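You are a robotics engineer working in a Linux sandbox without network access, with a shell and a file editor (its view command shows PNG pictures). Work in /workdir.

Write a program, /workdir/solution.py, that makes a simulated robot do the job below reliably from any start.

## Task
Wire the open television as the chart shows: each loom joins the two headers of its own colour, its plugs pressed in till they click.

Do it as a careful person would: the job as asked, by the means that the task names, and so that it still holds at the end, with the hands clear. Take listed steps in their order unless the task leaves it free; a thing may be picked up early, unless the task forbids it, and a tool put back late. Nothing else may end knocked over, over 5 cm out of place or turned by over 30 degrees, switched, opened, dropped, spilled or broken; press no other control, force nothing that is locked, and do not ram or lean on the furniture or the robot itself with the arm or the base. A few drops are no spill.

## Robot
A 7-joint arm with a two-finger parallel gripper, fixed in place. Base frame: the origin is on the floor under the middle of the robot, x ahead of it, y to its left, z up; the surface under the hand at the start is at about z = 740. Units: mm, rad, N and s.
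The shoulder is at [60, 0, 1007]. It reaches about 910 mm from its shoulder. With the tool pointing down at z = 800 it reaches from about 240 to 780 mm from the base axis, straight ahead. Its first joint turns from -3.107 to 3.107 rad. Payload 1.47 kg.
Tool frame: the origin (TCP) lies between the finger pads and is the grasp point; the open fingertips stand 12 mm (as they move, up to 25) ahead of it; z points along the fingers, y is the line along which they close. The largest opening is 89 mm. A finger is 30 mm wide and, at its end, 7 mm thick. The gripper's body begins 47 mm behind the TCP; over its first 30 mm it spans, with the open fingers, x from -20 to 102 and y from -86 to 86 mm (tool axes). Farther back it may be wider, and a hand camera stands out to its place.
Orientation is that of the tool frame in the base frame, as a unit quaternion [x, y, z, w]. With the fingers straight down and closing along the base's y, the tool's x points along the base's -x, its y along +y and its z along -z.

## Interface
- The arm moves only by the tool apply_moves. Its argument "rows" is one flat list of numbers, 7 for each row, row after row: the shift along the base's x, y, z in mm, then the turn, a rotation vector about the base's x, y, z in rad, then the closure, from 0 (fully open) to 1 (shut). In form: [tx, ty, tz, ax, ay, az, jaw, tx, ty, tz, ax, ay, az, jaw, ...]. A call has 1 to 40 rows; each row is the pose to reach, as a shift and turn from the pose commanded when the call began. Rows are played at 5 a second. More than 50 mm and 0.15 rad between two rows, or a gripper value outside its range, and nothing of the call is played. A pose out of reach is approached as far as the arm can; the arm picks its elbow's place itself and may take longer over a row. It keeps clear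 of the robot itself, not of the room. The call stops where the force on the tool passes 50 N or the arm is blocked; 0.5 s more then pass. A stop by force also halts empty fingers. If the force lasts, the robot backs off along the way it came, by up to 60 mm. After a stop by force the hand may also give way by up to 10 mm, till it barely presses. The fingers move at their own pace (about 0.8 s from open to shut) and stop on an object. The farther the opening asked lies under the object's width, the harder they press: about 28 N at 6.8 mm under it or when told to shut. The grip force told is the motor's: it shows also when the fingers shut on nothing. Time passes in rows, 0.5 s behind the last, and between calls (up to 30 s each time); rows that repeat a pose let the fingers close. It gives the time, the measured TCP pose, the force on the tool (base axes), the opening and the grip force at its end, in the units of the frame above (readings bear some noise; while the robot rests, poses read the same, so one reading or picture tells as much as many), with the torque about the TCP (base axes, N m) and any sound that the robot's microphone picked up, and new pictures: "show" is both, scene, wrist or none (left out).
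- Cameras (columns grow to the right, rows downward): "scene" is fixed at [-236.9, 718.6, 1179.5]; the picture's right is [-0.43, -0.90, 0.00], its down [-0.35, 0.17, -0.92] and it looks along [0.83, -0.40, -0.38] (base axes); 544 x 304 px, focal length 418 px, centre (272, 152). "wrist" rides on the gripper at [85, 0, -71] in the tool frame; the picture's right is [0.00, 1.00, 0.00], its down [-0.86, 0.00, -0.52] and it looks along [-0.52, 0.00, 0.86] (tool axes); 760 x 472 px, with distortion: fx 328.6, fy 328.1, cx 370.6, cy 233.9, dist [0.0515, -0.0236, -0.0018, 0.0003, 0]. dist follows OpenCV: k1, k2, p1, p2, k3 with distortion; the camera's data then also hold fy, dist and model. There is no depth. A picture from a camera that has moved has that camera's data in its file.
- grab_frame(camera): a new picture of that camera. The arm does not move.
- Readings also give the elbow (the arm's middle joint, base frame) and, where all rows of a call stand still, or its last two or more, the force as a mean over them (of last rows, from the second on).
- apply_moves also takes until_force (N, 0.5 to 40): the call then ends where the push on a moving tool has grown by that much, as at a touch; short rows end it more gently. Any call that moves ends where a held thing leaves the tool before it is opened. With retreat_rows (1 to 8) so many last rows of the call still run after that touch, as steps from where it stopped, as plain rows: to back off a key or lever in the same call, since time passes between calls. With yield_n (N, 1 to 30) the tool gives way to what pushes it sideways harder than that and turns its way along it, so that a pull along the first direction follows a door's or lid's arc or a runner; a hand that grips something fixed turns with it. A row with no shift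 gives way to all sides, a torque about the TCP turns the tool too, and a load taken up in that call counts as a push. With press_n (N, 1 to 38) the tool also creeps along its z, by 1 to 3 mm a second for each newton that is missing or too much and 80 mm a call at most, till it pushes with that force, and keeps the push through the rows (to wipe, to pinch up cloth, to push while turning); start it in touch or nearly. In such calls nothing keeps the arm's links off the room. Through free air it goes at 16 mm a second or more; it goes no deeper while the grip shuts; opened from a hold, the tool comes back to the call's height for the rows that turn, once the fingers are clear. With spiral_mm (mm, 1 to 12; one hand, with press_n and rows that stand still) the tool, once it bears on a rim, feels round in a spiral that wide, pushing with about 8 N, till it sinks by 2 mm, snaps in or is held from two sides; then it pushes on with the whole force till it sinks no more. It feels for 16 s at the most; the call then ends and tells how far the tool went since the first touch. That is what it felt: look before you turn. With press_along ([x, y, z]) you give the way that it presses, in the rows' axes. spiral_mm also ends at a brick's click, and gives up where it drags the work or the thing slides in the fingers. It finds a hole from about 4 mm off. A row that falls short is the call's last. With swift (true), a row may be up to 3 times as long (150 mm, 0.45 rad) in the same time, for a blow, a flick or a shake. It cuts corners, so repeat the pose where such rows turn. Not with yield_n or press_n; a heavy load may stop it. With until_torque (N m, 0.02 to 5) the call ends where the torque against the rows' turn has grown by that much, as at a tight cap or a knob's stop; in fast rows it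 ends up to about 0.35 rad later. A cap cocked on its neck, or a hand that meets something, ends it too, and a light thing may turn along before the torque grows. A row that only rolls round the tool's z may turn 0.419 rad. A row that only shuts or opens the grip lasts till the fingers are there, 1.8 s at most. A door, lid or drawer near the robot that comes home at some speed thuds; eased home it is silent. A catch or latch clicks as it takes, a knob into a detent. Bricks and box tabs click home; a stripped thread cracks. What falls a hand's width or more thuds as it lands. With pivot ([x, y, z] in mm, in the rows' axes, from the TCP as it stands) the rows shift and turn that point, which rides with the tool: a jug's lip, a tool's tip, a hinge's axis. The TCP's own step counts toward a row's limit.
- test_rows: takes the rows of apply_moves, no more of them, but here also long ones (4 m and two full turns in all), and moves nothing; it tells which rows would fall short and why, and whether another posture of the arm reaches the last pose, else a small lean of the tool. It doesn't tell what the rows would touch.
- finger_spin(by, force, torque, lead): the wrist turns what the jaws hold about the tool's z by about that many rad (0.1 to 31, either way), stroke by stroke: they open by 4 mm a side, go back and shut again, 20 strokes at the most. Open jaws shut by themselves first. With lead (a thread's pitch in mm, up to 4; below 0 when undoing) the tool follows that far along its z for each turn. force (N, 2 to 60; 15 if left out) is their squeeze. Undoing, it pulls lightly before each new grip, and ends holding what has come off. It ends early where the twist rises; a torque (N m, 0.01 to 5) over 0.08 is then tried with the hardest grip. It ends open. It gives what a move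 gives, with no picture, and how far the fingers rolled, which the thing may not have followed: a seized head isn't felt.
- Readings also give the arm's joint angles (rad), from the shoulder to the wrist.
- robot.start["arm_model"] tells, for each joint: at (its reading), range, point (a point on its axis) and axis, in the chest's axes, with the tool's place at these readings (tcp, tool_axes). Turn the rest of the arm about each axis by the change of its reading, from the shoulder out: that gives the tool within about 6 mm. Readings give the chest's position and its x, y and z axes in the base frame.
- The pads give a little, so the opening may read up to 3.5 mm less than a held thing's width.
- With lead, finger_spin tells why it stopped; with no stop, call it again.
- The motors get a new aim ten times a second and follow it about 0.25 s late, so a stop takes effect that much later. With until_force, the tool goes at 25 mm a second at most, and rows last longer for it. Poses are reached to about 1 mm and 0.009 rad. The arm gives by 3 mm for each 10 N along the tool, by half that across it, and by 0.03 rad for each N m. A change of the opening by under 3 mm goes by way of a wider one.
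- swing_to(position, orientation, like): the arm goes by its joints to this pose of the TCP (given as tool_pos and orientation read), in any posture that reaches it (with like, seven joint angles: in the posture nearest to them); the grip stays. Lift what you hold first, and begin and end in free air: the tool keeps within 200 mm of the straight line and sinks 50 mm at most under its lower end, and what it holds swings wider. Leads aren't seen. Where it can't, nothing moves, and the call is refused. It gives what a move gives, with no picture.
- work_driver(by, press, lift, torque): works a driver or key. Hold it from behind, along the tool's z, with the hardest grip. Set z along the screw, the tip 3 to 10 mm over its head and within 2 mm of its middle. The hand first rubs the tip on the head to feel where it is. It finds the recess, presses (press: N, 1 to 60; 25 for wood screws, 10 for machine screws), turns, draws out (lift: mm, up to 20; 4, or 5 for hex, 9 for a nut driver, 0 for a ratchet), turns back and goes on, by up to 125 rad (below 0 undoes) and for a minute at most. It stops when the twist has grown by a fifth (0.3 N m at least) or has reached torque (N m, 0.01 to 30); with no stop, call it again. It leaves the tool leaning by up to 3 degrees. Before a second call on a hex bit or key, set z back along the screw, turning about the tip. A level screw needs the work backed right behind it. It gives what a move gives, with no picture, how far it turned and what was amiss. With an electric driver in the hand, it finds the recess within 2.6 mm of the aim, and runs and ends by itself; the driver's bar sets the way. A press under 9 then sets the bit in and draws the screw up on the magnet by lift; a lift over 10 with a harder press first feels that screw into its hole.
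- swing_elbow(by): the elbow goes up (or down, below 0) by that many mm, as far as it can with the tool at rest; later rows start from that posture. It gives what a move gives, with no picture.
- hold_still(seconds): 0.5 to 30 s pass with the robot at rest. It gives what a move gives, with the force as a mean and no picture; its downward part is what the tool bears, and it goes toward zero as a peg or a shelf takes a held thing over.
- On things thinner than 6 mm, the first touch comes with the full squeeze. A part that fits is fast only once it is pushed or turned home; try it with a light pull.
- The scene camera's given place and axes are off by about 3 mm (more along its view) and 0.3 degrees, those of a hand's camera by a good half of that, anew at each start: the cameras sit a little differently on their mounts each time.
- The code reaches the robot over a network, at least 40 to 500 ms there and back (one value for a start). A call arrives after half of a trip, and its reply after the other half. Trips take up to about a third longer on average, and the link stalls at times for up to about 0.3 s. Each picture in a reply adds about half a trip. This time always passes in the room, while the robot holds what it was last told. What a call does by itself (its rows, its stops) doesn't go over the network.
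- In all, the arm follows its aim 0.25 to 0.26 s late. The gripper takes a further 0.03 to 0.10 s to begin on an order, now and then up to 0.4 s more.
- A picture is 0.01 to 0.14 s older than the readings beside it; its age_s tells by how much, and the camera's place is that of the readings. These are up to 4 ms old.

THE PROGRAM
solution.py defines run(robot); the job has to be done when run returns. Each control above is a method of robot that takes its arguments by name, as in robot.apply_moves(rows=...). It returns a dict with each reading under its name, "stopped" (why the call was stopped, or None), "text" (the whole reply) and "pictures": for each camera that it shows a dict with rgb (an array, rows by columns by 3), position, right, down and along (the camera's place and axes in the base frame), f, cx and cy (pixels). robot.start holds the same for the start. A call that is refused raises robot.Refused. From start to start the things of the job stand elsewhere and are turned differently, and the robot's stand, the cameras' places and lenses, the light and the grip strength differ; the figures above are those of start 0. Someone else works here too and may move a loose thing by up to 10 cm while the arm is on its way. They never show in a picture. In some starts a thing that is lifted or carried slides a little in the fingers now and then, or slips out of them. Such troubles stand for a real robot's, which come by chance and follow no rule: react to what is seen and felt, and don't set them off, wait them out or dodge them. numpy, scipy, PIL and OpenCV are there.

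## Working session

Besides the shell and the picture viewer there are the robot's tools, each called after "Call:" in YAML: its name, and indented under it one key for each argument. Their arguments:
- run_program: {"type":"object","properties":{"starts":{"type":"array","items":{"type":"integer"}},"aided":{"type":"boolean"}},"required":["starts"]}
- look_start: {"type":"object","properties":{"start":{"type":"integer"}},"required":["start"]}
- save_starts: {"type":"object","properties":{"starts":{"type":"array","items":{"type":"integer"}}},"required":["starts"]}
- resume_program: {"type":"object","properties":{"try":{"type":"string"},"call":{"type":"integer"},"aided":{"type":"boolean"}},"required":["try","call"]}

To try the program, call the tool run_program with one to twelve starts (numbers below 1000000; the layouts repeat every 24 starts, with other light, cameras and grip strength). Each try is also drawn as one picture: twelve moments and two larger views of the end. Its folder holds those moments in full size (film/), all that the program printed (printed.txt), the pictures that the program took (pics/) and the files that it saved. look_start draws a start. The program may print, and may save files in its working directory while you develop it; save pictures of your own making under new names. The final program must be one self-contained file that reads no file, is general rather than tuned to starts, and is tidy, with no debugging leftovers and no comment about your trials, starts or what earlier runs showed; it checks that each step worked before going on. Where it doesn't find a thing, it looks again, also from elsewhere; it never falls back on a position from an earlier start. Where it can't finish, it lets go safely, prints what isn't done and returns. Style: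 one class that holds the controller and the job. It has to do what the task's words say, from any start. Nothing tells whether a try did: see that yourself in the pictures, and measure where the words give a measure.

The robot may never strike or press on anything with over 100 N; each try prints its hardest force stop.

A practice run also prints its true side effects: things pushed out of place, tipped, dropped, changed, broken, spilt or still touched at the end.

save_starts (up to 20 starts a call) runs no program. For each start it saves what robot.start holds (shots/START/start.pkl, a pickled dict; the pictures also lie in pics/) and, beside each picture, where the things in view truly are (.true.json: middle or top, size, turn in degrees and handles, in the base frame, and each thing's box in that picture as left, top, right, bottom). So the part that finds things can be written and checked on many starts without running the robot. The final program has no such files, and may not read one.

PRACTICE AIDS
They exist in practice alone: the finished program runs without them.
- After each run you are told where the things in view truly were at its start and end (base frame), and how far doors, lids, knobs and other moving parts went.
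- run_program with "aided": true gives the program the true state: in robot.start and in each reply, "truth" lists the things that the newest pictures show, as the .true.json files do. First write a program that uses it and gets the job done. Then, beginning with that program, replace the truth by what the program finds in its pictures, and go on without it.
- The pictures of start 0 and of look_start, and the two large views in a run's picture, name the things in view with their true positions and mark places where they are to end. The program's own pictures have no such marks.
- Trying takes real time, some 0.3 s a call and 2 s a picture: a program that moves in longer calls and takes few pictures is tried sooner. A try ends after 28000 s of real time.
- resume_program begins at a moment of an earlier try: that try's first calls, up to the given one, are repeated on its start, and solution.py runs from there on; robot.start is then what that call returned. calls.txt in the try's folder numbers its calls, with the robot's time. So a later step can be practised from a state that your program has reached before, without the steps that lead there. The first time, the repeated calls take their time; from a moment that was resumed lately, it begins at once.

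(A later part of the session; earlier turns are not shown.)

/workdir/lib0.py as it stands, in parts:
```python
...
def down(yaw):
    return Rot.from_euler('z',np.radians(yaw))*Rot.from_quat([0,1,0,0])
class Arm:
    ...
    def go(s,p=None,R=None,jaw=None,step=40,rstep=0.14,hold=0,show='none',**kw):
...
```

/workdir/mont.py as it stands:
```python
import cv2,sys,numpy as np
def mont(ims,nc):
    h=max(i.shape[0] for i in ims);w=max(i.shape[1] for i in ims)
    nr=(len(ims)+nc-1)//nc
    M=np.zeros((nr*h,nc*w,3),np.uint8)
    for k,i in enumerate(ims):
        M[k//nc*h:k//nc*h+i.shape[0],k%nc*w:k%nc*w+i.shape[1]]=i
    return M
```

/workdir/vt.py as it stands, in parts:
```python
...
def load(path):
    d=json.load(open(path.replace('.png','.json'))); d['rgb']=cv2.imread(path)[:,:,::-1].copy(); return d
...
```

View /workdir/v/a.png

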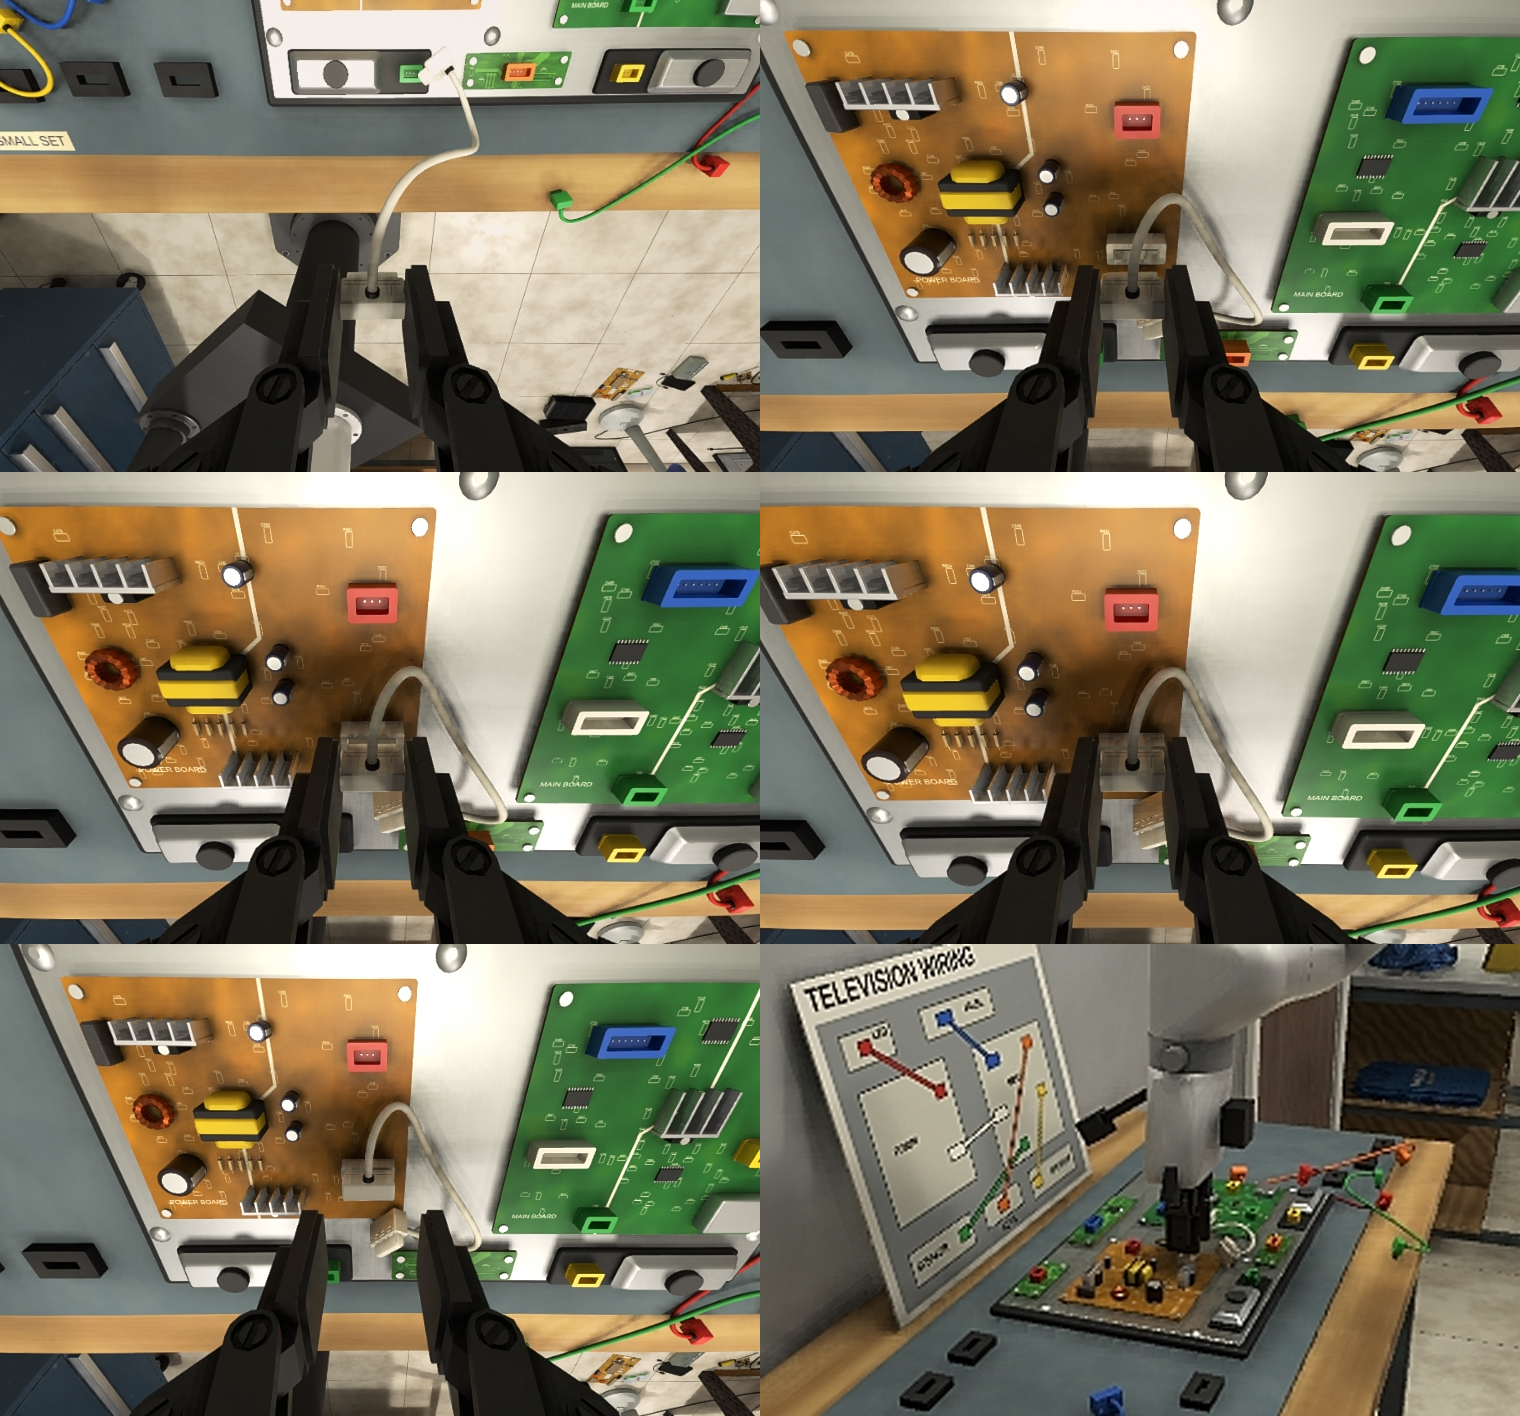

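```bash
cd /workdir
cat lib0.py - > solution.py <<'E'
def run(robot):
    a=Arm(robot)
    def st(col,tag):
        T=[t for t in a.last['truth'] if t['name']==col+' loom plug']
        print(tag,a.last['time'],' ; '.join('%s y%d t%d'%(t['centre'],t['yaw'],t['tilt']) for t in T), 'd=%d'%np.linalg.norm(np.subtract(T[0]['centre'],T[-1]['centre'])))
        return T
    def grab(col,p,yaw):
        a.go([a.p[0],a.p[1],max(820,a.p[2])]); a.go([p[0],p[1],820],down(yaw),jaw=1-38/89,hold=1)
        a.go([p[0],p[1],p[2]+26],step=10,hold=1); a.go(jaw=1,hold=2); st(col,'grab')
    a.go([400,0,950],down(-90))
    for col,A,B,yaw in (('yellow',(445,191,757),(525,269,757),8-90),('white',(509,76,757),(461,104,757),-91)):
        grab(col,A,yaw); p0=a.p.copy()
        for h in (40,80,120,160,200):
            a.go(p0+[0,0,h],step=10,hold=1,show='both' if h==200 else 'none'); st(col,'up')
        a.go(hold=30); st(col,'wait')
        for h in (160,120,80,40,0):
            a.go(p0+[0,0,h],step=10,hold=1,show='wrist' if h==0 else 'none'); st(col,'dn')
        a.go(p0+[0,0,3])
        for d in (30,60): a.go(p0+[0,d,3],step=10,hold=1); st(col,'drag')
        a.go(R=down(yaw-90),hold=1); st(col,'yaw')
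        a.go(jaw=.3,hold=4); a.go(a.p+[0,0,50],hold=1,show='wrist'); T=st(col,'released')
        t=min(T,key=lambda t:np.linalg.norm(t['centre'][:2]-a.p[:2])); y=(t['yaw']-90+150+90)%180-90-150
        grab(col,t['centre'],y)
        a.go(a.p+[0,0,25])
        a.go(R=a.R*Rot.from_euler('x',50,degrees=True),hold=1); st(col,'roll')
        a.go(jaw=.45,hold=4); a.go(a.p+[0,0,60],hold=1,show='wrist'); st(col,'released')
        a.go(R=down(y))
    pickle.dump(a.log,open('log.pkl','wb'))
E
```

```text
(no output)
```

Call:
run_program:
  starts: [1]
  aided: true

```text
start 1: the program crashed; ended at 21 s after 10 calls; force stops 0; side effects: none; picture: runs/008_start1/film.png
truly, at the start (base frame, mm): white loom middle [474.0, 83.0, 755.0]; white loom plug middle [461.0, 104.0, 757.0], turned 145.0 degrees; white loom plug middle [509.0, 76.0, 757.0], turned -1.0 degrees; red loom middle [525.0, -421.0, 755.0]; red loom plug middle [445.0, -449.0, 757.0], turned -116.0 degrees; red loom plug middle [525.0, -371.0, 757.0], turned -80.0 degrees; blue loom middle [486.0, 165.0, 753.0]; blue loom plug middle [448.0, 123.0, 757.0], turned 77.0 degrees; blue loom plug middle [520.0, 199.0, 757.0], turned -79.0 degrees; green loom middle [493.0, -536.0, 753.0]; green loom plug middle [420.0, -518.0, 757.0], turned 136.0 degrees; green loom plug middle [539.0, -494.0, 757.0], turned -87.0 degrees; yellow loom middle [505.0, 243.0, 754.0]; yellow loom plug middle [445.0, 191.0, 757.0], turned 8.0 degrees; yellow loom plug middle [525.0, 269.0, 757.0], turned -69.0 degrees; orange loom middle [478.0, -542.0, 754.0]
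truly, at the end (base frame, mm): white loom middle [474.0, 83.0, 755.0]; white loom plug middle [461.0, 104.0, 757.0], turned 145.0 degrees; white loom plug middle [509.0, 76.0, 757.0], turned -1.0 degrees; red loom middle [525.0, -421.0, 755.0]; red loom plug middle [445.0, -449.0, 757.0], turned -116.0 degrees; red loom plug middle [525.0, -371.0, 757.0], turned -80.0 degrees; blue loom middle [486.0, 165.0, 753.0]; green loom middle [493.0, -536.0, 753.0]; green loom plug middle [420.0, -518.0, 757.0], turned 136.0 degrees; green loom plug middle [539.0, -494.0, 757.0], turned -87.0 degrees; orange loom middle [478.0, -542.0, 754.0]; orange loom plug middle [418.0, -537.0, 757.0], turned 29.0 degrees; orange loom plug middle [549.0, -564.0, 757.0], turned -42.0 degrees; open television middle [493.0, -152.0, 763.0], turned -90.0 degrees
SHORT 3.8 cmd [377.7 -43.5 970. ] pos [377.7, -43.5, 970.0] F [0.3, -0.1, -0.5] op 88.9 ['out of reach, approached as far as the arm can: row 11 (row 11: joint 2, 7 at its end (1 is at the shoulder); short by 22.0 mm and 0.087 rad)']
SHORT 7.3 cmd [378.2 -44.2 969.6] pos [378.2, -44.2, 969.6] F [0.7, 0.2, -2.0] op 38.1 ['out of reach, approached as far as the arm can: row 1 (row 1: joint 2, 7 at its end (1 is at the shoulder); short by 34.0 mm and 0.017 rad)']
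SHORT 8.5 cmd [377.6 -42.2 968.4] pos [377.6, -42.2, 968.4] F [-0.2, 0.0, 0.0] op 38.1 ['out of reach, approached as far as the arm can: row 1 (row 1: joint 2, 7 at its end (1 is at the shoulder); short by 9.0 mm and 0.0 rad)']
grab 10.5 [445.0, 191.0, 757.0] y8 t0 ; [525.0, 269.0, 757.0] y-69 t1 d=111
up 12.5 [445.0, 191.0, 757.0] y8 t0 ; [525.0, 269.0, 757.0] y-69 t1 d=111
up 14.6 [445.0, 191.0, 757.0] y8 t0 ; [525.0, 269.0, 757.0] y-69 t1 d=111
up 16.6 [445.0, 191.0, 757.0] y8 t0 ; [525.0, 269.0, 757.0] y-69 t1 d=111
up 18.6 [445.0, 191.0, 757.0] y8 t0 ; [525.0, 269.0, 757.0] y-69 t1 d=111
Traceback (most recent call last):
  File "solution.py", line 46, in run
    a.go(p0+[0,0,h],step=10,hold=1,show='both' if h==200 else 'none'); st(col,'up')
                                                                       ~~^^^^^^^^^^
  File "solution.py", line 37, in st
    print(tag,a.last['time'],' ; '.join('%s y%d t%d'%(t['centre'],t['yaw'],t['tilt']) for t in T), 'd=%d'%np.linalg.norm(np.subtract(T[0]['centre'],T[-1]['centre'])))
                                                                                                                                     ~^^^
IndexError: list index out of range
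```

```bash
cd /workdir; cat > lib0.py <<'E'
import numpy as np, pickle, time, os
from scipy.spatial.transform import Rotation as Rot
def down(yaw):
    return Rot.from_euler('z',np.radians(yaw))*Rot.from_quat([0,1,0,0])
wrap=lambda a:(a+np.pi)%(2*np.pi)-np.pi
def split(p,R):
    M=R.as_matrix(); z=M[:,2]; ax=np.cross([0,0,-1],z); n=np.linalg.norm(ax); t=ax/max(n,1e-9)*np.arctan2(n,-z[2])
    x=Rot.from_rotvec(-t).apply(M[:,0]); return t,np.arctan2(x[1],x[0])
def az(p,t):
    F=p+Rot.from_rotvec(t).apply([0,0,247]); return np.arctan2(F[1],F[0]-60)
class Arm:
    def __init__(s,robot):
        s.r=robot; s.last=robot.start
        s.p=np.array(s.last['tool_pos'],float); s.R=Rot.from_quat(s.last['orientation']); s.jaw=1-s.last['opening']/89
        s.jaw=min(max(s.jaw,0),1); s.log=[]
        if s.last['grasp_force']>5: s.jaw=1
    def go(s,p=None,R=None,jaw=None,step=40,rstep=0.13,hold=0,show='none',**kw):
        p=s.p if p is None else np.array(p,float); R=s.R if R is None else R; jaw=s.jaw if jaw is None else jaw
        t0,y0=split(s.p,s.R); t1,y1=split(p,R); q=s.last['joint angles'][6]
        q0=q+wrap(az(s.p,t0)-y0-q); q1=wrap(az(p,t1)-y1)
        if abs(wrap(q1-q0))<.2: q1=q0+wrap(q1-q0)
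        dy=(az(p,t1)-q1)-(az(s.p,t0)-q0)
        d=p-s.p
        n=max(1,int(np.ceil(max(np.linalg.norm(d)/step,np.hypot(dy,np.linalg.norm(t1-t0))/rstep))))
        P=[]
        for i in list(range(1,n+1))+[n]*hold:
            u=i/n; P.append((s.p+d*u,Rot.from_rotvec(t0+(t1-t0)*u)*down(np.degrees(y0+dy*u)-180)))
        while P:
            C,P=P[:40],P[40:]
            rows=[float(x) for pp,RR in C for x in [*(pp-s.p),*(RR*s.R.inv()).as_rotvec(),jaw]]
            o=s.r.apply_moves(rows=rows,show='none' if P else show,**kw)
            s.last=o; s.jaw=jaw; s.log.append(o)
            if o['stopped'] or kw.get('press_n') or 'out of reach' in o['text']:
                s.p=np.array(o['tool_pos'],float); s.R=Rot.from_quat(o['orientation'])
                if 'out of reach' in o['text']: s.sh('SHORT')
                break
            s.p,s.R=C[-1]
        return o
    def tr(s,col):
        print('   ',' ; '.join('%s y%d t%d'%(t['centre'],t['yaw'],t['tilt']) for t in s.last['truth'] if t['name']==col+' loom plug'))
    def sh(s,tag=''):
        o=s.last
        ex=[l[:70] for l in o['text'].split('\n') if not l.startswith(('chest','elbow','joint','time','tool_pos','orien','wrist_f','mean f','torque','opening','grasp_f'))]
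        print(tag,o['time'],'cmd',s.p.round(1),'pos',o['tool_pos'],'F',o.get('mean force',o['wrist_force']),'op',o['opening'],ex)
Rz=Rot.from_euler('z',-np.pi/4).as_matrix(); c0=np.array([549.6,227,0])-Rz@[6,-86,0]
def tv(x,y,z): return c0+Rz@[x,y,z]
E
python3 - <<'E'
s=open('/workdir/solution.py').read()
s=s[s.index('def run(robot)'):].replace("a.go([400,0,950],down(-90))","t0=time.time(); a.go([470,180,900],down(-90),show='wrist')").replace("show='both' if h==200 else 'none'","show='wrist' if h==200 else 'none'")
s=s.replace("        print(tag,","        if T: print(tag,")
s+="    print(time.time()-t0,len(a.log))\n"
open('/workdir/solution.py','w').write(open('/workdir/lib0.py').read()+s)
E
```

```text
(no output)
```

Call:
run_program:
  starts: [1]
  aided: true

```text
start 1: the program ran to its end; ended at 140 s after 61 calls; force stops 0; side effects: none; picture: runs/009_start1/film.png
truly, at the start (base frame, mm): white loom middle [474.0, 83.0, 755.0]; white loom plug middle [461.0, 104.0, 757.0], turned 145.0 degrees; white loom plug middle [509.0, 76.0, 757.0], turned -1.0 degrees; red loom middle [525.0, -421.0, 755.0]; red loom plug middle [445.0, -449.0, 757.0], turned -116.0 degrees; red loom plug middle [525.0, -371.0, 757.0], turned -80.0 degrees; blue loom middle [486.0, 165.0, 753.0]; blue loom plug middle [448.0, 123.0, 757.0], turned 77.0 degrees; blue loom plug middle [520.0, 199.0, 757.0], turned -79.0 degrees; green loom middle [493.0, -536.0, 753.0]; green loom plug middle [420.0, -518.0, 757.0], turned 136.0 degrees; green loom plug middle [539.0, -494.0, 757.0], turned -87.0 degrees; yellow loom middle [505.0, 243.0, 754.0]; yellow loom plug middle [445.0, 191.0, 757.0], turned 8.0 degrees; yellow loom plug middle [525.0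, 269.0, 757.0], turned -69.0 degrees; orange loom middle [478.0, -542.0, 754.0]
truly, at the end (base frame, mm): white loom middle [486.0, 137.0, 756.0]; white loom plug middle [457.0, 144.0, 757.0], turned -172.0 degrees; white loom plug middle [510.0, 142.0, 757.0], turned -2.0 degrees; red loom middle [525.0, -421.0, 755.0]; red loom plug middle [445.0, -449.0, 757.0], turned -116.0 degrees; blue loom middle [485.0, 166.0, 753.0]; blue loom plug middle [447.0, 124.0, 757.0], turned 76.0 degrees; blue loom plug middle [518.0, 200.0, 757.0], turned -76.0 degrees; green loom middle [493.0, -536.0, 753.0]; green loom plug middle [420.0, -518.0, 757.0], turned 136.0 degrees; green loom plug middle [539.0, -494.0, 757.0], turned -87.0 degrees; yellow loom middle [507.0, 247.0, 766.0]; yellow loom plug middle [444.0, 262.0, 756.0], turned -19.0 degrees; orange loom middle [478.0, -542.0, 754.0]; orange loom plug middle [418.0, -537.0, 757.0], turned 29.0 degrees; orange loom plug middle [549.0, -564.0, 757.0], turned -42.0 degrees
9 d=135
wait 32.2 [445.0, 192.0, 957.0] y8 t1 ; [483.0, 249.0, 841.0] y-49 t96 d=134
dn 34.2 [445.0, 192.0, 917.0] y8 t1 ; [488.0, 254.0, 807.0] y-60 t89 d=133
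dn 36.1 [445.0, 191.0, 877.0] y8 t1 ; [489.0, 254.0, 768.0] y-61 t89 d=133
dn 38.0 [445.0, 191.0, 838.0] y8 t1 ; [494.0, 242.0, 775.0] y-41 t100 d=94
dn 40.1 [443.0, 190.0, 798.0] y8 t1 ; [518.0, 246.0, 769.0] y-63 t136 d=97
dn 42.1 [444.0, 191.0, 758.0] y8 t1 ; [517.0, 246.0, 770.0] y-61 t134 d=92
drag 45.2 [444.0, 221.0, 759.0] y8 t1 ; [507.0, 257.0, 760.0] y-19 t140 d=72
drag 46.9 [445.0, 251.0, 760.0] y8 t1 ; [502.0, 257.0, 758.0] y-42 t108 d=57
yaw 50.7 [445.0, 251.0, 760.0] y-82 t1 ; [531.0, 250.0, 759.0] y-56 t161 d=86
released 54.8 [452.0, 259.0, 756.0] y-40 t60 ; [536.0, 245.0, 759.0] y-69 t162 d=85
grab 62.5 [444.0, 264.0, 755.0] y-7 t87 ; [531.0, 252.0, 760.0] y-64 t141 d=87
roll 66.2 [444.0, 262.0, 756.0] y-19 t78 ; [531.0, 252.0, 760.0] y-62 t136 d=87
released 70.2 [444.0, 262.0, 756.0] y-19 t78 ; [531.0, 252.0, 760.0] y-62 t136 d=87
grab 80.4 [461.0, 104.0, 757.0] y145 t0 ; [509.0, 76.0, 757.0] y-1 t1 d=55
up 82.4 [463.0, 105.0, 759.0] y151 t15 ; [509.0, 75.0, 796.0] y-1 t1 d=66
up 84.3 [464.0, 107.0, 760.0] y-174 t63 ; [510.0, 76.0, 837.0] y-1 t1 d=94
up 86.3 [466.0, 101.0, 776.0] y-98 t84 ; [509.0, 76.0, 877.0] y-1 t1 d=112
up 88.3 [466.0, 100.0, 814.0] y-93 t85 ; [508.0, 76.0, 916.0] y-1 t1 d=112
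up 90.2 [466.0, 99.0, 854.0] y-93 t85 ; [509.0, 75.0, 956.0] y-1 t1 d=113
wait 97.5 [464.0, 100.0, 857.0] y-103 t82 ; [509.0, 75.0, 956.0] y-1 t1 d=111
dn 99.6 [461.0, 102.0, 824.0] y-121 t78 ; [508.0, 76.0, 917.0] y-1 t1 d=107
dn 101.6 [461.0, 102.0, 784.0] y-122 t77 ; [509.0, 76.0, 877.0] y-1 t1 d=107
dn 103.6 [461.0, 101.0, 760.0] y-155 t70 ; [509.0, 76.0, 837.0] y-1 t1 d=94
dn 105.6 [463.0, 97.0, 761.0] y154 t55 ; [508.0, 77.0, 797.0] y-1 t1 d=61
dn 107.5 [472.0, 93.0, 758.0] y148 t9 ; [510.0, 75.0, 757.0] y-1 t1 d=42
drag 110.6 [464.0, 116.0, 757.0] y166 t1 ; [509.0, 106.0, 760.0] y-1 t1 d=46
drag 112.3 [467.0, 131.0, 757.0] y-167 t2 ; [509.0, 136.0, 760.0] y-1 t1 d=42
yaw 116.1 [466.0, 133.0, 757.0] y-167 t4 ; [509.0, 136.0, 759.0] y-91 t1 d=43
released 120.0 [467.0, 134.0, 757.0] y-163 t1 ; [521.0, 131.0, 757.0] y-23 t2 d=54
grab 128.5 [467.0, 134.0, 757.0] y-163 t1 ; [521.0, 131.0, 757.0] y-23 t0 d=54
roll 133.1 [451.0, 146.0, 760.0] y-158 t30 ; [489.0, 141.0, 797.0] y-23 t47 d=53
released 137.0 [457.0, 144.0, 757.0] y-172 t0 ; [510.0, 142.0, 757.0] y-2 t9 d=53
150.5304238796234 61
```

```bash
cd /workdir; head -6 runs/009_start1/printed.txt; python3 -c "
from vt import *
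L=pickle.load(open('runs/009_start1/log.pkl','rb'))
P=[o['pictures']['wrist']['rgb'][:,:,::-1] for o in L if o['pictures']]
cv2.imwrite('v/a.png',cv2.resize(mont(P[:9],3),None,fx=.67,fy=.67,interpolation=cv2.INTER_AREA))
"
```

```text
grab 15.2 [445.0, 191.0, 757.0] y8 t1 ; [525.0, 269.0, 757.0] y-69 t0 d=111
up 17.1 [445.0, 193.0, 798.0] y8 t1 ; [523.0, 271.0, 758.0] y-82 t22 d=117
up 19.1 [445.0, 192.0, 838.0] y8 t1 ; [510.0, 268.0, 757.0] y-83 t56 d=128
up 21.0 [445.0, 192.0, 878.0] y8 t1 ; [487.0, 252.0, 764.0] y-55 t92 d=135
up 22.9 [445.0, 192.0, 918.0] y8 t1 ; [481.0, 248.0, 799.0] y-42 t99 d=136
up 24.9 [445.0, 192.0, 958.0] y8 t1 ; [481.0, 247.0, 839.0] y-43 t99 d=135
```

View /workdir/v/a.png

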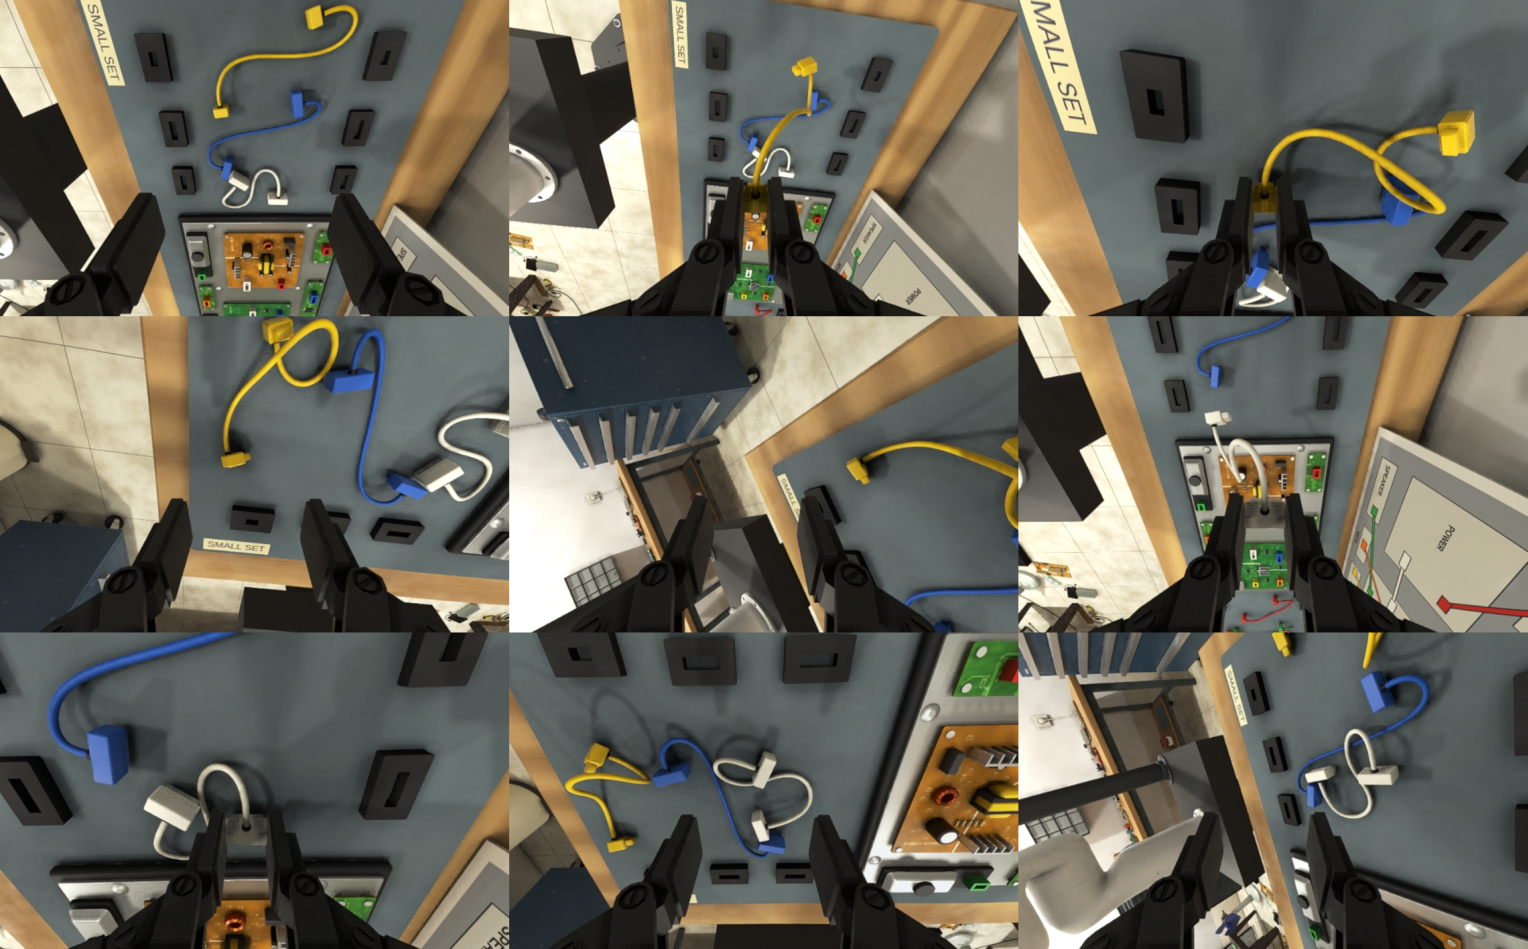

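```bash
cd /workdir
cat runs/007_start0/calls.txt | tail -6; cat lib0.py - > solution.py <<'E'
def run(robot):
    a=Arm(robot); a.sh()
    P=np.array([563.7,313.5,813]); R=down(-135)
    def rel(): return ((np.array(a.last['tool_pos'])-P)@Rz+[0,0,813]).round(1)
    for d in [(0,0),(0,.7),(0,1.4),(0,2.1),(0,2.8),(0,-.7),(0,-1.4),(0,-2.1),(0,-2.8),(1,0),(2,0),(3,0),(-1,0),(-2,0),(-3,0)]:
        a.go(P+Rz@[*d,0],R,hold=1); r0=rel()
        a.go(a.p-[0,0,8],step=.7,until_force=3); print(d,r0,rel(),a.last.get('heard'),a.last['wrist_force'])
        if a.last.get('heard'): return
        a.go([a.p[0],a.p[1],813])
    a.go(P,R,hold=1)
    for z in np.arange(810,797,-1):
        a.go([P[0],P[1],z],hold=2); print(z,rel(),a.last.get('heard'),a.last['mean force'],end=''); a.tr('white')
    for z in np.arange(802,814,1.5):
        a.go([P[0],P[1],z],hold=2); print(z,rel(),a.last.get('heard'),a.last.get('mean force'),a.last['stopped'],end=''); a.tr('white')
E
```

```text
12 29.6 s apply_moves
13 31.4 s apply_moves
14 35.1 s apply_moves
15 36.9 s apply_moves
16 38.6 s apply_moves
17 40.0 s apply_moves
```

Call:
resume_program:
  try: "runs/007_start0"
  call: 13
  aided: true

```text
start 0: the program ran to its end; ended at 139 s after 67 calls; force stops 0; side effects: loom white a is still touched; picture: runs/010_start0/film.png
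truly, at the start (base frame, mm): white loom middle [447.0, 655.0, 753.0]; white loom plug middle [368.0, 650.0, 757.0], turned -44.0 degrees; white loom plug middle [482.0, 684.0, 750.0], turned -143.0 degrees; red loom middle [689.0, 68.0, 752.0]; red loom plug middle [727.0, 80.0, 759.0], turned -177.0 degrees; red loom plug middle [633.0, 35.0, 751.0], turned 44.0 degrees; blue loom middle [338.0, 536.0, 756.0]; blue loom plug middle [375.0, 476.0, 757.0], turned 101.0 degrees; blue loom plug middle [370.0, 584.0, 757.0], turned 51.0 degrees; green loom middle [606.0, 55.0, 752.0]; green loom plug middle [524.0, 99.0, 750.0], turned 152.0 degrees; green loom plug middle [681.0, 8.0, 757.0], turned -39.0 degrees; yellow loom middle [301.0, 514.0, 758.0]; yellow loom plug middle [317.0, 507.0, 757.0], turned 174.0 degrees; yellow loom plug middle [350.0, 577.0, 757.0], turned 142.0 degrees; orange loom middle [746.0, 27.0, 756.0]
truly, at the end (base frame, mm): white loom middle [581.0, 286.0, 781.0]; white loom plug middle [565.0, 313.0, 786.0], turned -45.0 degrees; white loom plug middle [545.0, 278.0, 773.0], turned 19.0 degrees; red loom middle [689.0, 68.0, 752.0]; red loom plug middle [727.0, 80.0, 759.0], turned -177.0 degrees; red loom plug middle [633.0, 35.0, 751.0], turned 44.0 degrees; blue loom middle [338.0, 536.0, 756.0]; blue loom plug middle [375.0, 476.0, 757.0], turned 101.0 degrees; blue loom plug middle [370.0, 584.0, 757.0], turned 51.0 degrees; green loom middle [606.0, 55.0, 752.0]; green loom plug middle [524.0, 99.0, 750.0], turned 152.0 degrees; yellow loom middle [301.0, 514.0, 758.0]; yellow loom plug middle [317.0, 507.0, 757.0], turned 174.0 degrees; yellow loom plug middle [350.0, 577.0, 757.0], turned 142.0 degrees; orange loom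 middle [746.0, 27.0, 756.0]; orange loom plug middle [745.0, -75.0, 752.0], turned -177.0 degrees
0.25, 1.14]    [566.0, 314.0, 783.0] y-45 t10 ; [545.0, 279.0, 773.0] y16 t160
808 [5.00e-01 1.00e-01 8.09e+02] None [-0.34, -0.19, 1.85]    [565.0, 314.0, 782.0] y-45 t10 ; [545.0, 279.0, 773.0] y16 t160
807 [5.000e-01 2.000e-01 8.089e+02] None [-0.91, -0.65, 3.94]    [565.0, 314.0, 782.0] y-45 t10 ; [545.0, 279.0, 773.0] y16 t160
806 [7.000e-01 6.000e-01 8.089e+02] None [-1.44, -1.23, 5.37]    [565.0, 314.0, 782.0] y-45 t10 ; [545.0, 279.0, 773.0] y16 t160
805 [8.00e-01 1.10e+00 8.09e+02] None [-1.83, -1.4, 7.11]    [566.0, 314.0, 782.0] y-45 t10 ; [545.0, 279.0, 773.0] y16 t160
804 [  0.9   1.2 809. ] None [-0.88, -1.12, 7.57]    [566.0, 315.0, 782.0] y-45 t10 ; [545.0, 279.0, 773.0] y16 t160
803 [  0.9   1.3 809. ] None [-1.19, -1.49, 9.19]    [566.0, 315.0, 782.0] y-45 t10 ; [545.0, 279.0, 773.0] y16 t160
802 [  1.    1.6 809. ] None [-1.69, -1.64, 10.46]    [566.0, 315.0, 782.0] y-45 t10 ; [545.0, 279.0, 773.0] y16 t160
801 [  1.3   2.1 809. ] None [-2.71, -2.33, 12.3]    [567.0, 315.0, 782.0] y-45 t10 ; [545.0, 279.0, 773.0] y16 t160
800 [  1.2   2.1 809. ] None [-1.16, -1.24, 13.2]    [567.0, 315.0, 782.0] y-45 t10 ; [545.0, 279.0, 773.0] y16 t160
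799 [  1.3   2.8 809.1] None [-3.57, -2.99, 15.39]    [567.0, 315.0, 782.0] y-45 t10 ; [545.0, 279.0, 773.0] y16 t160
798 [  1.1   3.8 809.2] None [-1.44, -1.66, 15.33]    [568.0, 316.0, 782.0] y-45 t10 ; [545.0, 279.0, 773.0] y17 t160
802.0 [1.000e-01 5.400e+00 8.046e+02] None [6.19, 6.03, 1.03] None    [568.0, 318.0, 778.0] y-45 t11 ; [545.0, 278.0, 773.0] y20 t161
803.5 [-3.000e-01  5.200e+00  8.057e+02] None [5.36, 5.16, -0.29] None    [568.0, 318.0, 779.0] y-45 t11 ; [545.0, 278.0, 773.0] y21 t161
805.0 [-4.000e-01  5.100e+00  8.067e+02] None [5.04, 6.07, 0.72] None    [568.0, 318.0, 780.0] y-45 t11 ; [545.0, 278.0, 773.0] y21 t161
806.5 [-4.000e-01  4.500e+00  8.077e+02] None [5.57, 5.15, -0.5] None    [568.0, 318.0, 781.0] y-45 t11 ; [545.0, 278.0, 773.0] y21 t161
808.0 [-6.000e-01  2.000e+00  8.095e+02] None [3.39, 3.42, 1.7] None    [565.0, 316.0, 783.0] y-45 t10 ; [545.0, 278.0, 773.0] y21 t161
809.5 [-1.000e-01  6.000e-01  8.093e+02] None [-0.38, 0.31, 0.86] None    [565.0, 315.0, 783.0] y-45 t10 ; [545.0, 278.0, 773.0] y20 t161
811.0 [3.000e-01 6.000e-01 8.106e+02] None [0.2, 0.01, 0.24] None    [565.0, 315.0, 784.0] y-45 t10 ; [545.0, 278.0, 773.0] y20 t161
812.5 [ 1.300e+00 -5.000e-01  8.129e+02] None [0.06, 0.13, 0.23] None    [565.0, 313.0, 786.0] y-45 t10 ; [545.0, 278.0, 773.0] y19 t161
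```

```bash
cd /workdir; sed -i '2a np.set_printoptions(suppress=True,linewidth=200)' lib0.py; head -17 runs/010_start0/printed.txt | python3 -c "
import sys,re
for l in sys.stdin: print(re.sub(r'-?\d\.\d*e[+-]\d+',lambda m:'%g'%float(m.group()),l).rstrip())"
```

```text
 31.4 cmd [563.7 314.  812. ] pos [563.7, 314.0, 812.0] F [0.3, -0.3, -0.2] op 24.0 []
(0, 0) [ 0.1 -0.7  813.1] [-0.4 -0.5  808.9] None [2.1, 0.7, -0.1]
(0, 0.7) [ 0.4 -0.4  813.1] [-0.1 -0.4  808.9] None [0.9, -0.9, -0.3]
(0, 1.4) [-0.1  2  812.8] [0.4 1 809.1] None [0.5, -0.3, 0.3]
(0, 2.1) [-0.6  2.6  813.2] [-0.6  3.4  809.6] None [-0.6, 0.2, 1.1]
(0, 2.8) [-0.1  2.5  812.8] [0.4 2.2 809.9] None [0.1, -0.1, 1.0]
(0, -0.7) [-0.1 -0.9  812.1] [-0.3 -0.1  809] None [0.6, -0.2, 0.9]
(0, -1.4) [  0.   -1.4 813.7] [ 0.3 -1.1  809] None [0.4, 0.2, 0.6]
(0, -2.1) [ 0.4 -2.8  812.8] [-0.1 -2.3  808.9] None [1.3, -0.9, 0.2]
(0, -2.8) [ 0.3 -3.4  813.4] [-0.1 -3  809.6] None [0.8, 1.4, -0.7]
(1, 0) [ 1 -0.6  813.9] [ 0.7 -0.8  808.8] None [-0.6, 1.1, 0.1]
(2, 0) [2.1 0.8 813.1] [  2.5   1.1 809.5] None [0.4, -0.3, 0.7]
(3, 0) [ 2.6 -0.2  813] [ 3.5 -0.1  809.8] None [-0.6, 0.3, 0.4]
(-1, 0) [-1.3 -0.3  813.1] [-1.9 -0.4  809.2] None [0.4, 0.1, -0.1]
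(-2, 0) [-2.1 -0.7  812.6] [-1.9  0.1  809.4] None [1.2, -0.2, 0.7]
(-3, 0) [-2.8 -0.7  813] [-3.4 -0.6  809.8] None [-0.9, 0.0, 1.9]
810 [0.7 0.7 809.9] None [-0.24, 0.28, 0.24]    [565.0, 314.0, 783.0] y-45 t10 ; [545.0, 279.0, 773.0] y16 t160
```

```bash
cd /workdir; cat lib0.py - > solution.py <<'E'
def run(robot):
    a=Arm(robot)
    P=np.array([563.7,313.5,813]); R=down(-135)
    def rel(): return ((np.array(a.last['tool_pos'])-P)@Rz+[0,0,813]).round(1)
    def pl():
        t=[t for t in a.last['truth'] if t['name']=='white loom plug'][0]; return t['centre'],t['yaw'],t['tilt']
    for z in np.arange(811,799,-1):
        a.go([P[0],P[1],z],R,hold=2); print(z,rel(),a.last.get('heard'),a.last['mean force'],pl())
    for z in np.arange(804,822,2):
        a.go([P[0],P[1],z],hold=2); print(z,rel(),a.last.get('heard'),a.last.get('mean force'),a.last['stopped'],pl())
    for d,pit,yw in [((0,1.5),0,0),((0,-2.5),0,0),((2.5,0),0,0),((0,0),4,0),((0,0),-8,0),((0,0),0,4)]:
        Q=down(-135+yw)*Rot.from_euler('y',pit,degrees=True); sh=R.apply([0,0,37])-Q.apply([0,0,37])
        a.go(P+Rz@[*d,0]+sh,Q,hold=1); r0=rel(); t=a.last['time']; p0=pl()
        a.go(hold=4,press_n=15,spiral_mm=4,press_along=[0,0,-1]); print(d,pit,yw,r0,rel(),a.last.get('heard'),a.last.get('the tool went since the first touch'),round(a.last['time']-t,1),p0,pl(),a.last['stopped'][17:50])
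        a.go([a.p[0],a.p[1],822],step=2,hold=1); print('  out',a.last.get('heard'),a.last['opening'],pl())
E
```

```text
(no output)
```

Call:
resume_program:
  try: "runs/007_start0"
  call: 13
  aided: true

```text
start 0: the program ran to its end; ended at 127 s after 39 calls; force stops 0; side effects: loom white a is still touched; picture: runs/011_start0/film.png
truly, at the start (base frame, mm): white loom middle [447.0, 655.0, 753.0]; white loom plug middle [368.0, 650.0, 757.0], turned -44.0 degrees; white loom plug middle [482.0, 684.0, 750.0], turned -143.0 degrees; red loom middle [689.0, 68.0, 752.0]; red loom plug middle [727.0, 80.0, 759.0], turned -177.0 degrees; red loom plug middle [633.0, 35.0, 751.0], turned 44.0 degrees; blue loom middle [338.0, 536.0, 756.0]; blue loom plug middle [375.0, 476.0, 757.0], turned 101.0 degrees; blue loom plug middle [370.0, 584.0, 757.0], turned 51.0 degrees; green loom middle [606.0, 55.0, 752.0]; green loom plug middle [524.0, 99.0, 750.0], turned 152.0 degrees; green loom plug middle [681.0, 8.0, 757.0], turned -39.0 degrees; yellow loom middle [301.0, 514.0, 758.0]; yellow loom plug middle [317.0, 507.0, 757.0], turned 174.0 degrees; yellow loom plug middle [350.0, 577.0, 757.0], turned 142.0 degrees; orange loom middle [746.0, 27.0, 756.0]
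truly, at the end (base frame, mm): white loom middle [580.0, 287.0, 783.0]; white loom plug middle [563.0, 314.0, 796.0], turned -42.0 degrees; white loom plug middle [545.0, 277.0, 772.0], turned 18.0 degrees; red loom middle [689.0, 68.0, 752.0]; red loom plug middle [727.0, 80.0, 759.0], turned -177.0 degrees; red loom plug middle [633.0, 35.0, 751.0], turned 44.0 degrees; blue loom middle [338.0, 536.0, 756.0]; blue loom plug middle [375.0, 476.0, 757.0], turned 101.0 degrees; blue loom plug middle [370.0, 584.0, 757.0], turned 51.0 degrees; green loom middle [606.0, 55.0, 752.0]; green loom plug middle [524.0, 99.0, 750.0], turned 152.0 degrees; yellow loom middle [301.0, 514.0, 758.0]; yellow loom plug middle [317.0, 507.0, 757.0], turned 174.0 degrees; yellow loom plug middle [350.0, 577.0, 757.0], turned 142.0 degrees; orange loom middle [746.0, 27.0, 756.0]; orange loom plug middle [745.0, -75.0, 752.0], turned -177.0 degrees
0.1  -0.4 807.5] None [-0.31, -0.92, 6.65] ([563.0, 313.0, 781.0], -45.0, 2)
802 [ -0.1  -0.6 806.7] None [-1.23, -0.8, 7.79] ([563.0, 313.0, 780.0], -45.0, 2)
801 [ -0.1  -0.4 804.7] snap [-0.82, -0.73, 7.23] ([563.0, 313.0, 778.0], -45.0, 2)
800 [  0.1  -0.4 803.7] None [-1.84, -0.41, 7.36] ([564.0, 313.0, 777.0], -45.0, 2)
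804 [  0.1  -0.5 803.7] None [2.77, 0.88, 0.64] None ([563.0, 313.0, 777.0], -45.0, 2)
806 [  0.1  -0.6 803.7] None [2.78, 2.35, -2.21] None ([563.0, 313.0, 777.0], -45.0, 2)
808 [  0.1  -0.6 803.8] None [5.76, 2.97, -5.35] None ([563.0, 313.0, 777.0], -45.0, 2)
810 [ -0.2  -0.5 804.5] None [6.0, 2.99, -6.75] None ([563.0, 313.0, 778.0], -45.0, 2)
812 [ -1.4  -0.7 811. ] pop [2.51, 2.34, -1.5] None ([562.0, 314.0, 784.0], -45.0, 2)
814 [ -0.2  -1.2 813.3] None [0.11, -0.01, -0.2] None ([563.0, 313.0, 787.0], -45.0, 2)
816 [ -0.5  -1.1 816. ] None [0.19, 0.32, -0.16] None ([563.0, 313.0, 789.0], -45.0, 2)
818 [ -0.6  -1.1 817.7] None [0.18, 0.12, 0.08] None ([563.0, 313.0, 791.0], -45.0, 2)
820 [ -0.6  -1.4 820.1] None [-0.43, -0.13, -0.36] None ([562.0, 313.0, 793.0], -45.0, 2)
(0, 1.5) 0 0 [ -0.4  -0.  812.9] [ -0.8   0.1 803.8] snap [-0.2, 0.8, -4.5] 6.2 ([563.0, 314.0, 786.0], -45.0, 2) ([563.0, 314.0, 777.0], -45.0, 1)  it sank and bears again, or is h
  out pop 24.0 ([563.0, 314.0, 795.0], -45.0, 1)
(0, -2.5) 0 0 [  0.7  -2.7 812.2] [ -0.1  -0.9 803.9] snap [-0.2, 0.6, -4.6] 6.8 ([562.0, 311.0, 786.0], -45.0, 1) ([563.0, 313.0, 777.0], -45.0, 4)  it sank and bears again, or is h
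  out pop 24.0 ([564.0, 314.0, 795.0], -45.0, 4)
(2.5, 0) 0 0 [  3.2  -0.1 811.3] [ -0.7   0.3 802.8] snap [-3.1, 2.4, -6.4] 10.7 ([566.0, 312.0, 784.0], -45.0, 4) ([563.0, 314.0, 777.0], -45.0, 1)  it sank and bears again, or is h
  out pop 24.0 ([563.0, 314.0, 797.0], -45.0, 1)
(0, 0) 4 0 [ -0.5  -2.1 813.8] [ -0.2  -2.1 802.9] snap [-0.1, 0.0, -4.0] 3.7 ([563.0, 313.0, 788.0], -45.0, 3) ([563.0, 313.0, 777.0], -45.0, 3)  it sank and bears again, or is h
  out pop 24.0 ([563.0, 314.0, 796.0], -45.0, 3)
(0, 0) -8 0 [  0.9   5.4 812.4] [  0.1   5.1 803. ] snap [-0.8, 0.3, -4.5] 4.4 ([565.0, 314.0, 787.0], -45.0, 9) ([565.0, 314.0, 777.0], -45.0, 9)  it sank and bears again, or is h
  out pop 24.0 ([565.0, 315.0, 796.0], -45.0, 9)
(0, 0) 0 4 [ -0.6   0.6 812.2] [ -0.9   0.4 802.9] snap [-0.8, 0.4, -4.7] 7.1 ([563.0, 314.0, 786.0], -41.0, 1) ([563.0, 314.0, 777.0], -42.0, 1)  it sank and bears again, or is h
  out pop 24.0 ([563.0, 314.0, 796.0], -42.0, 1)
```

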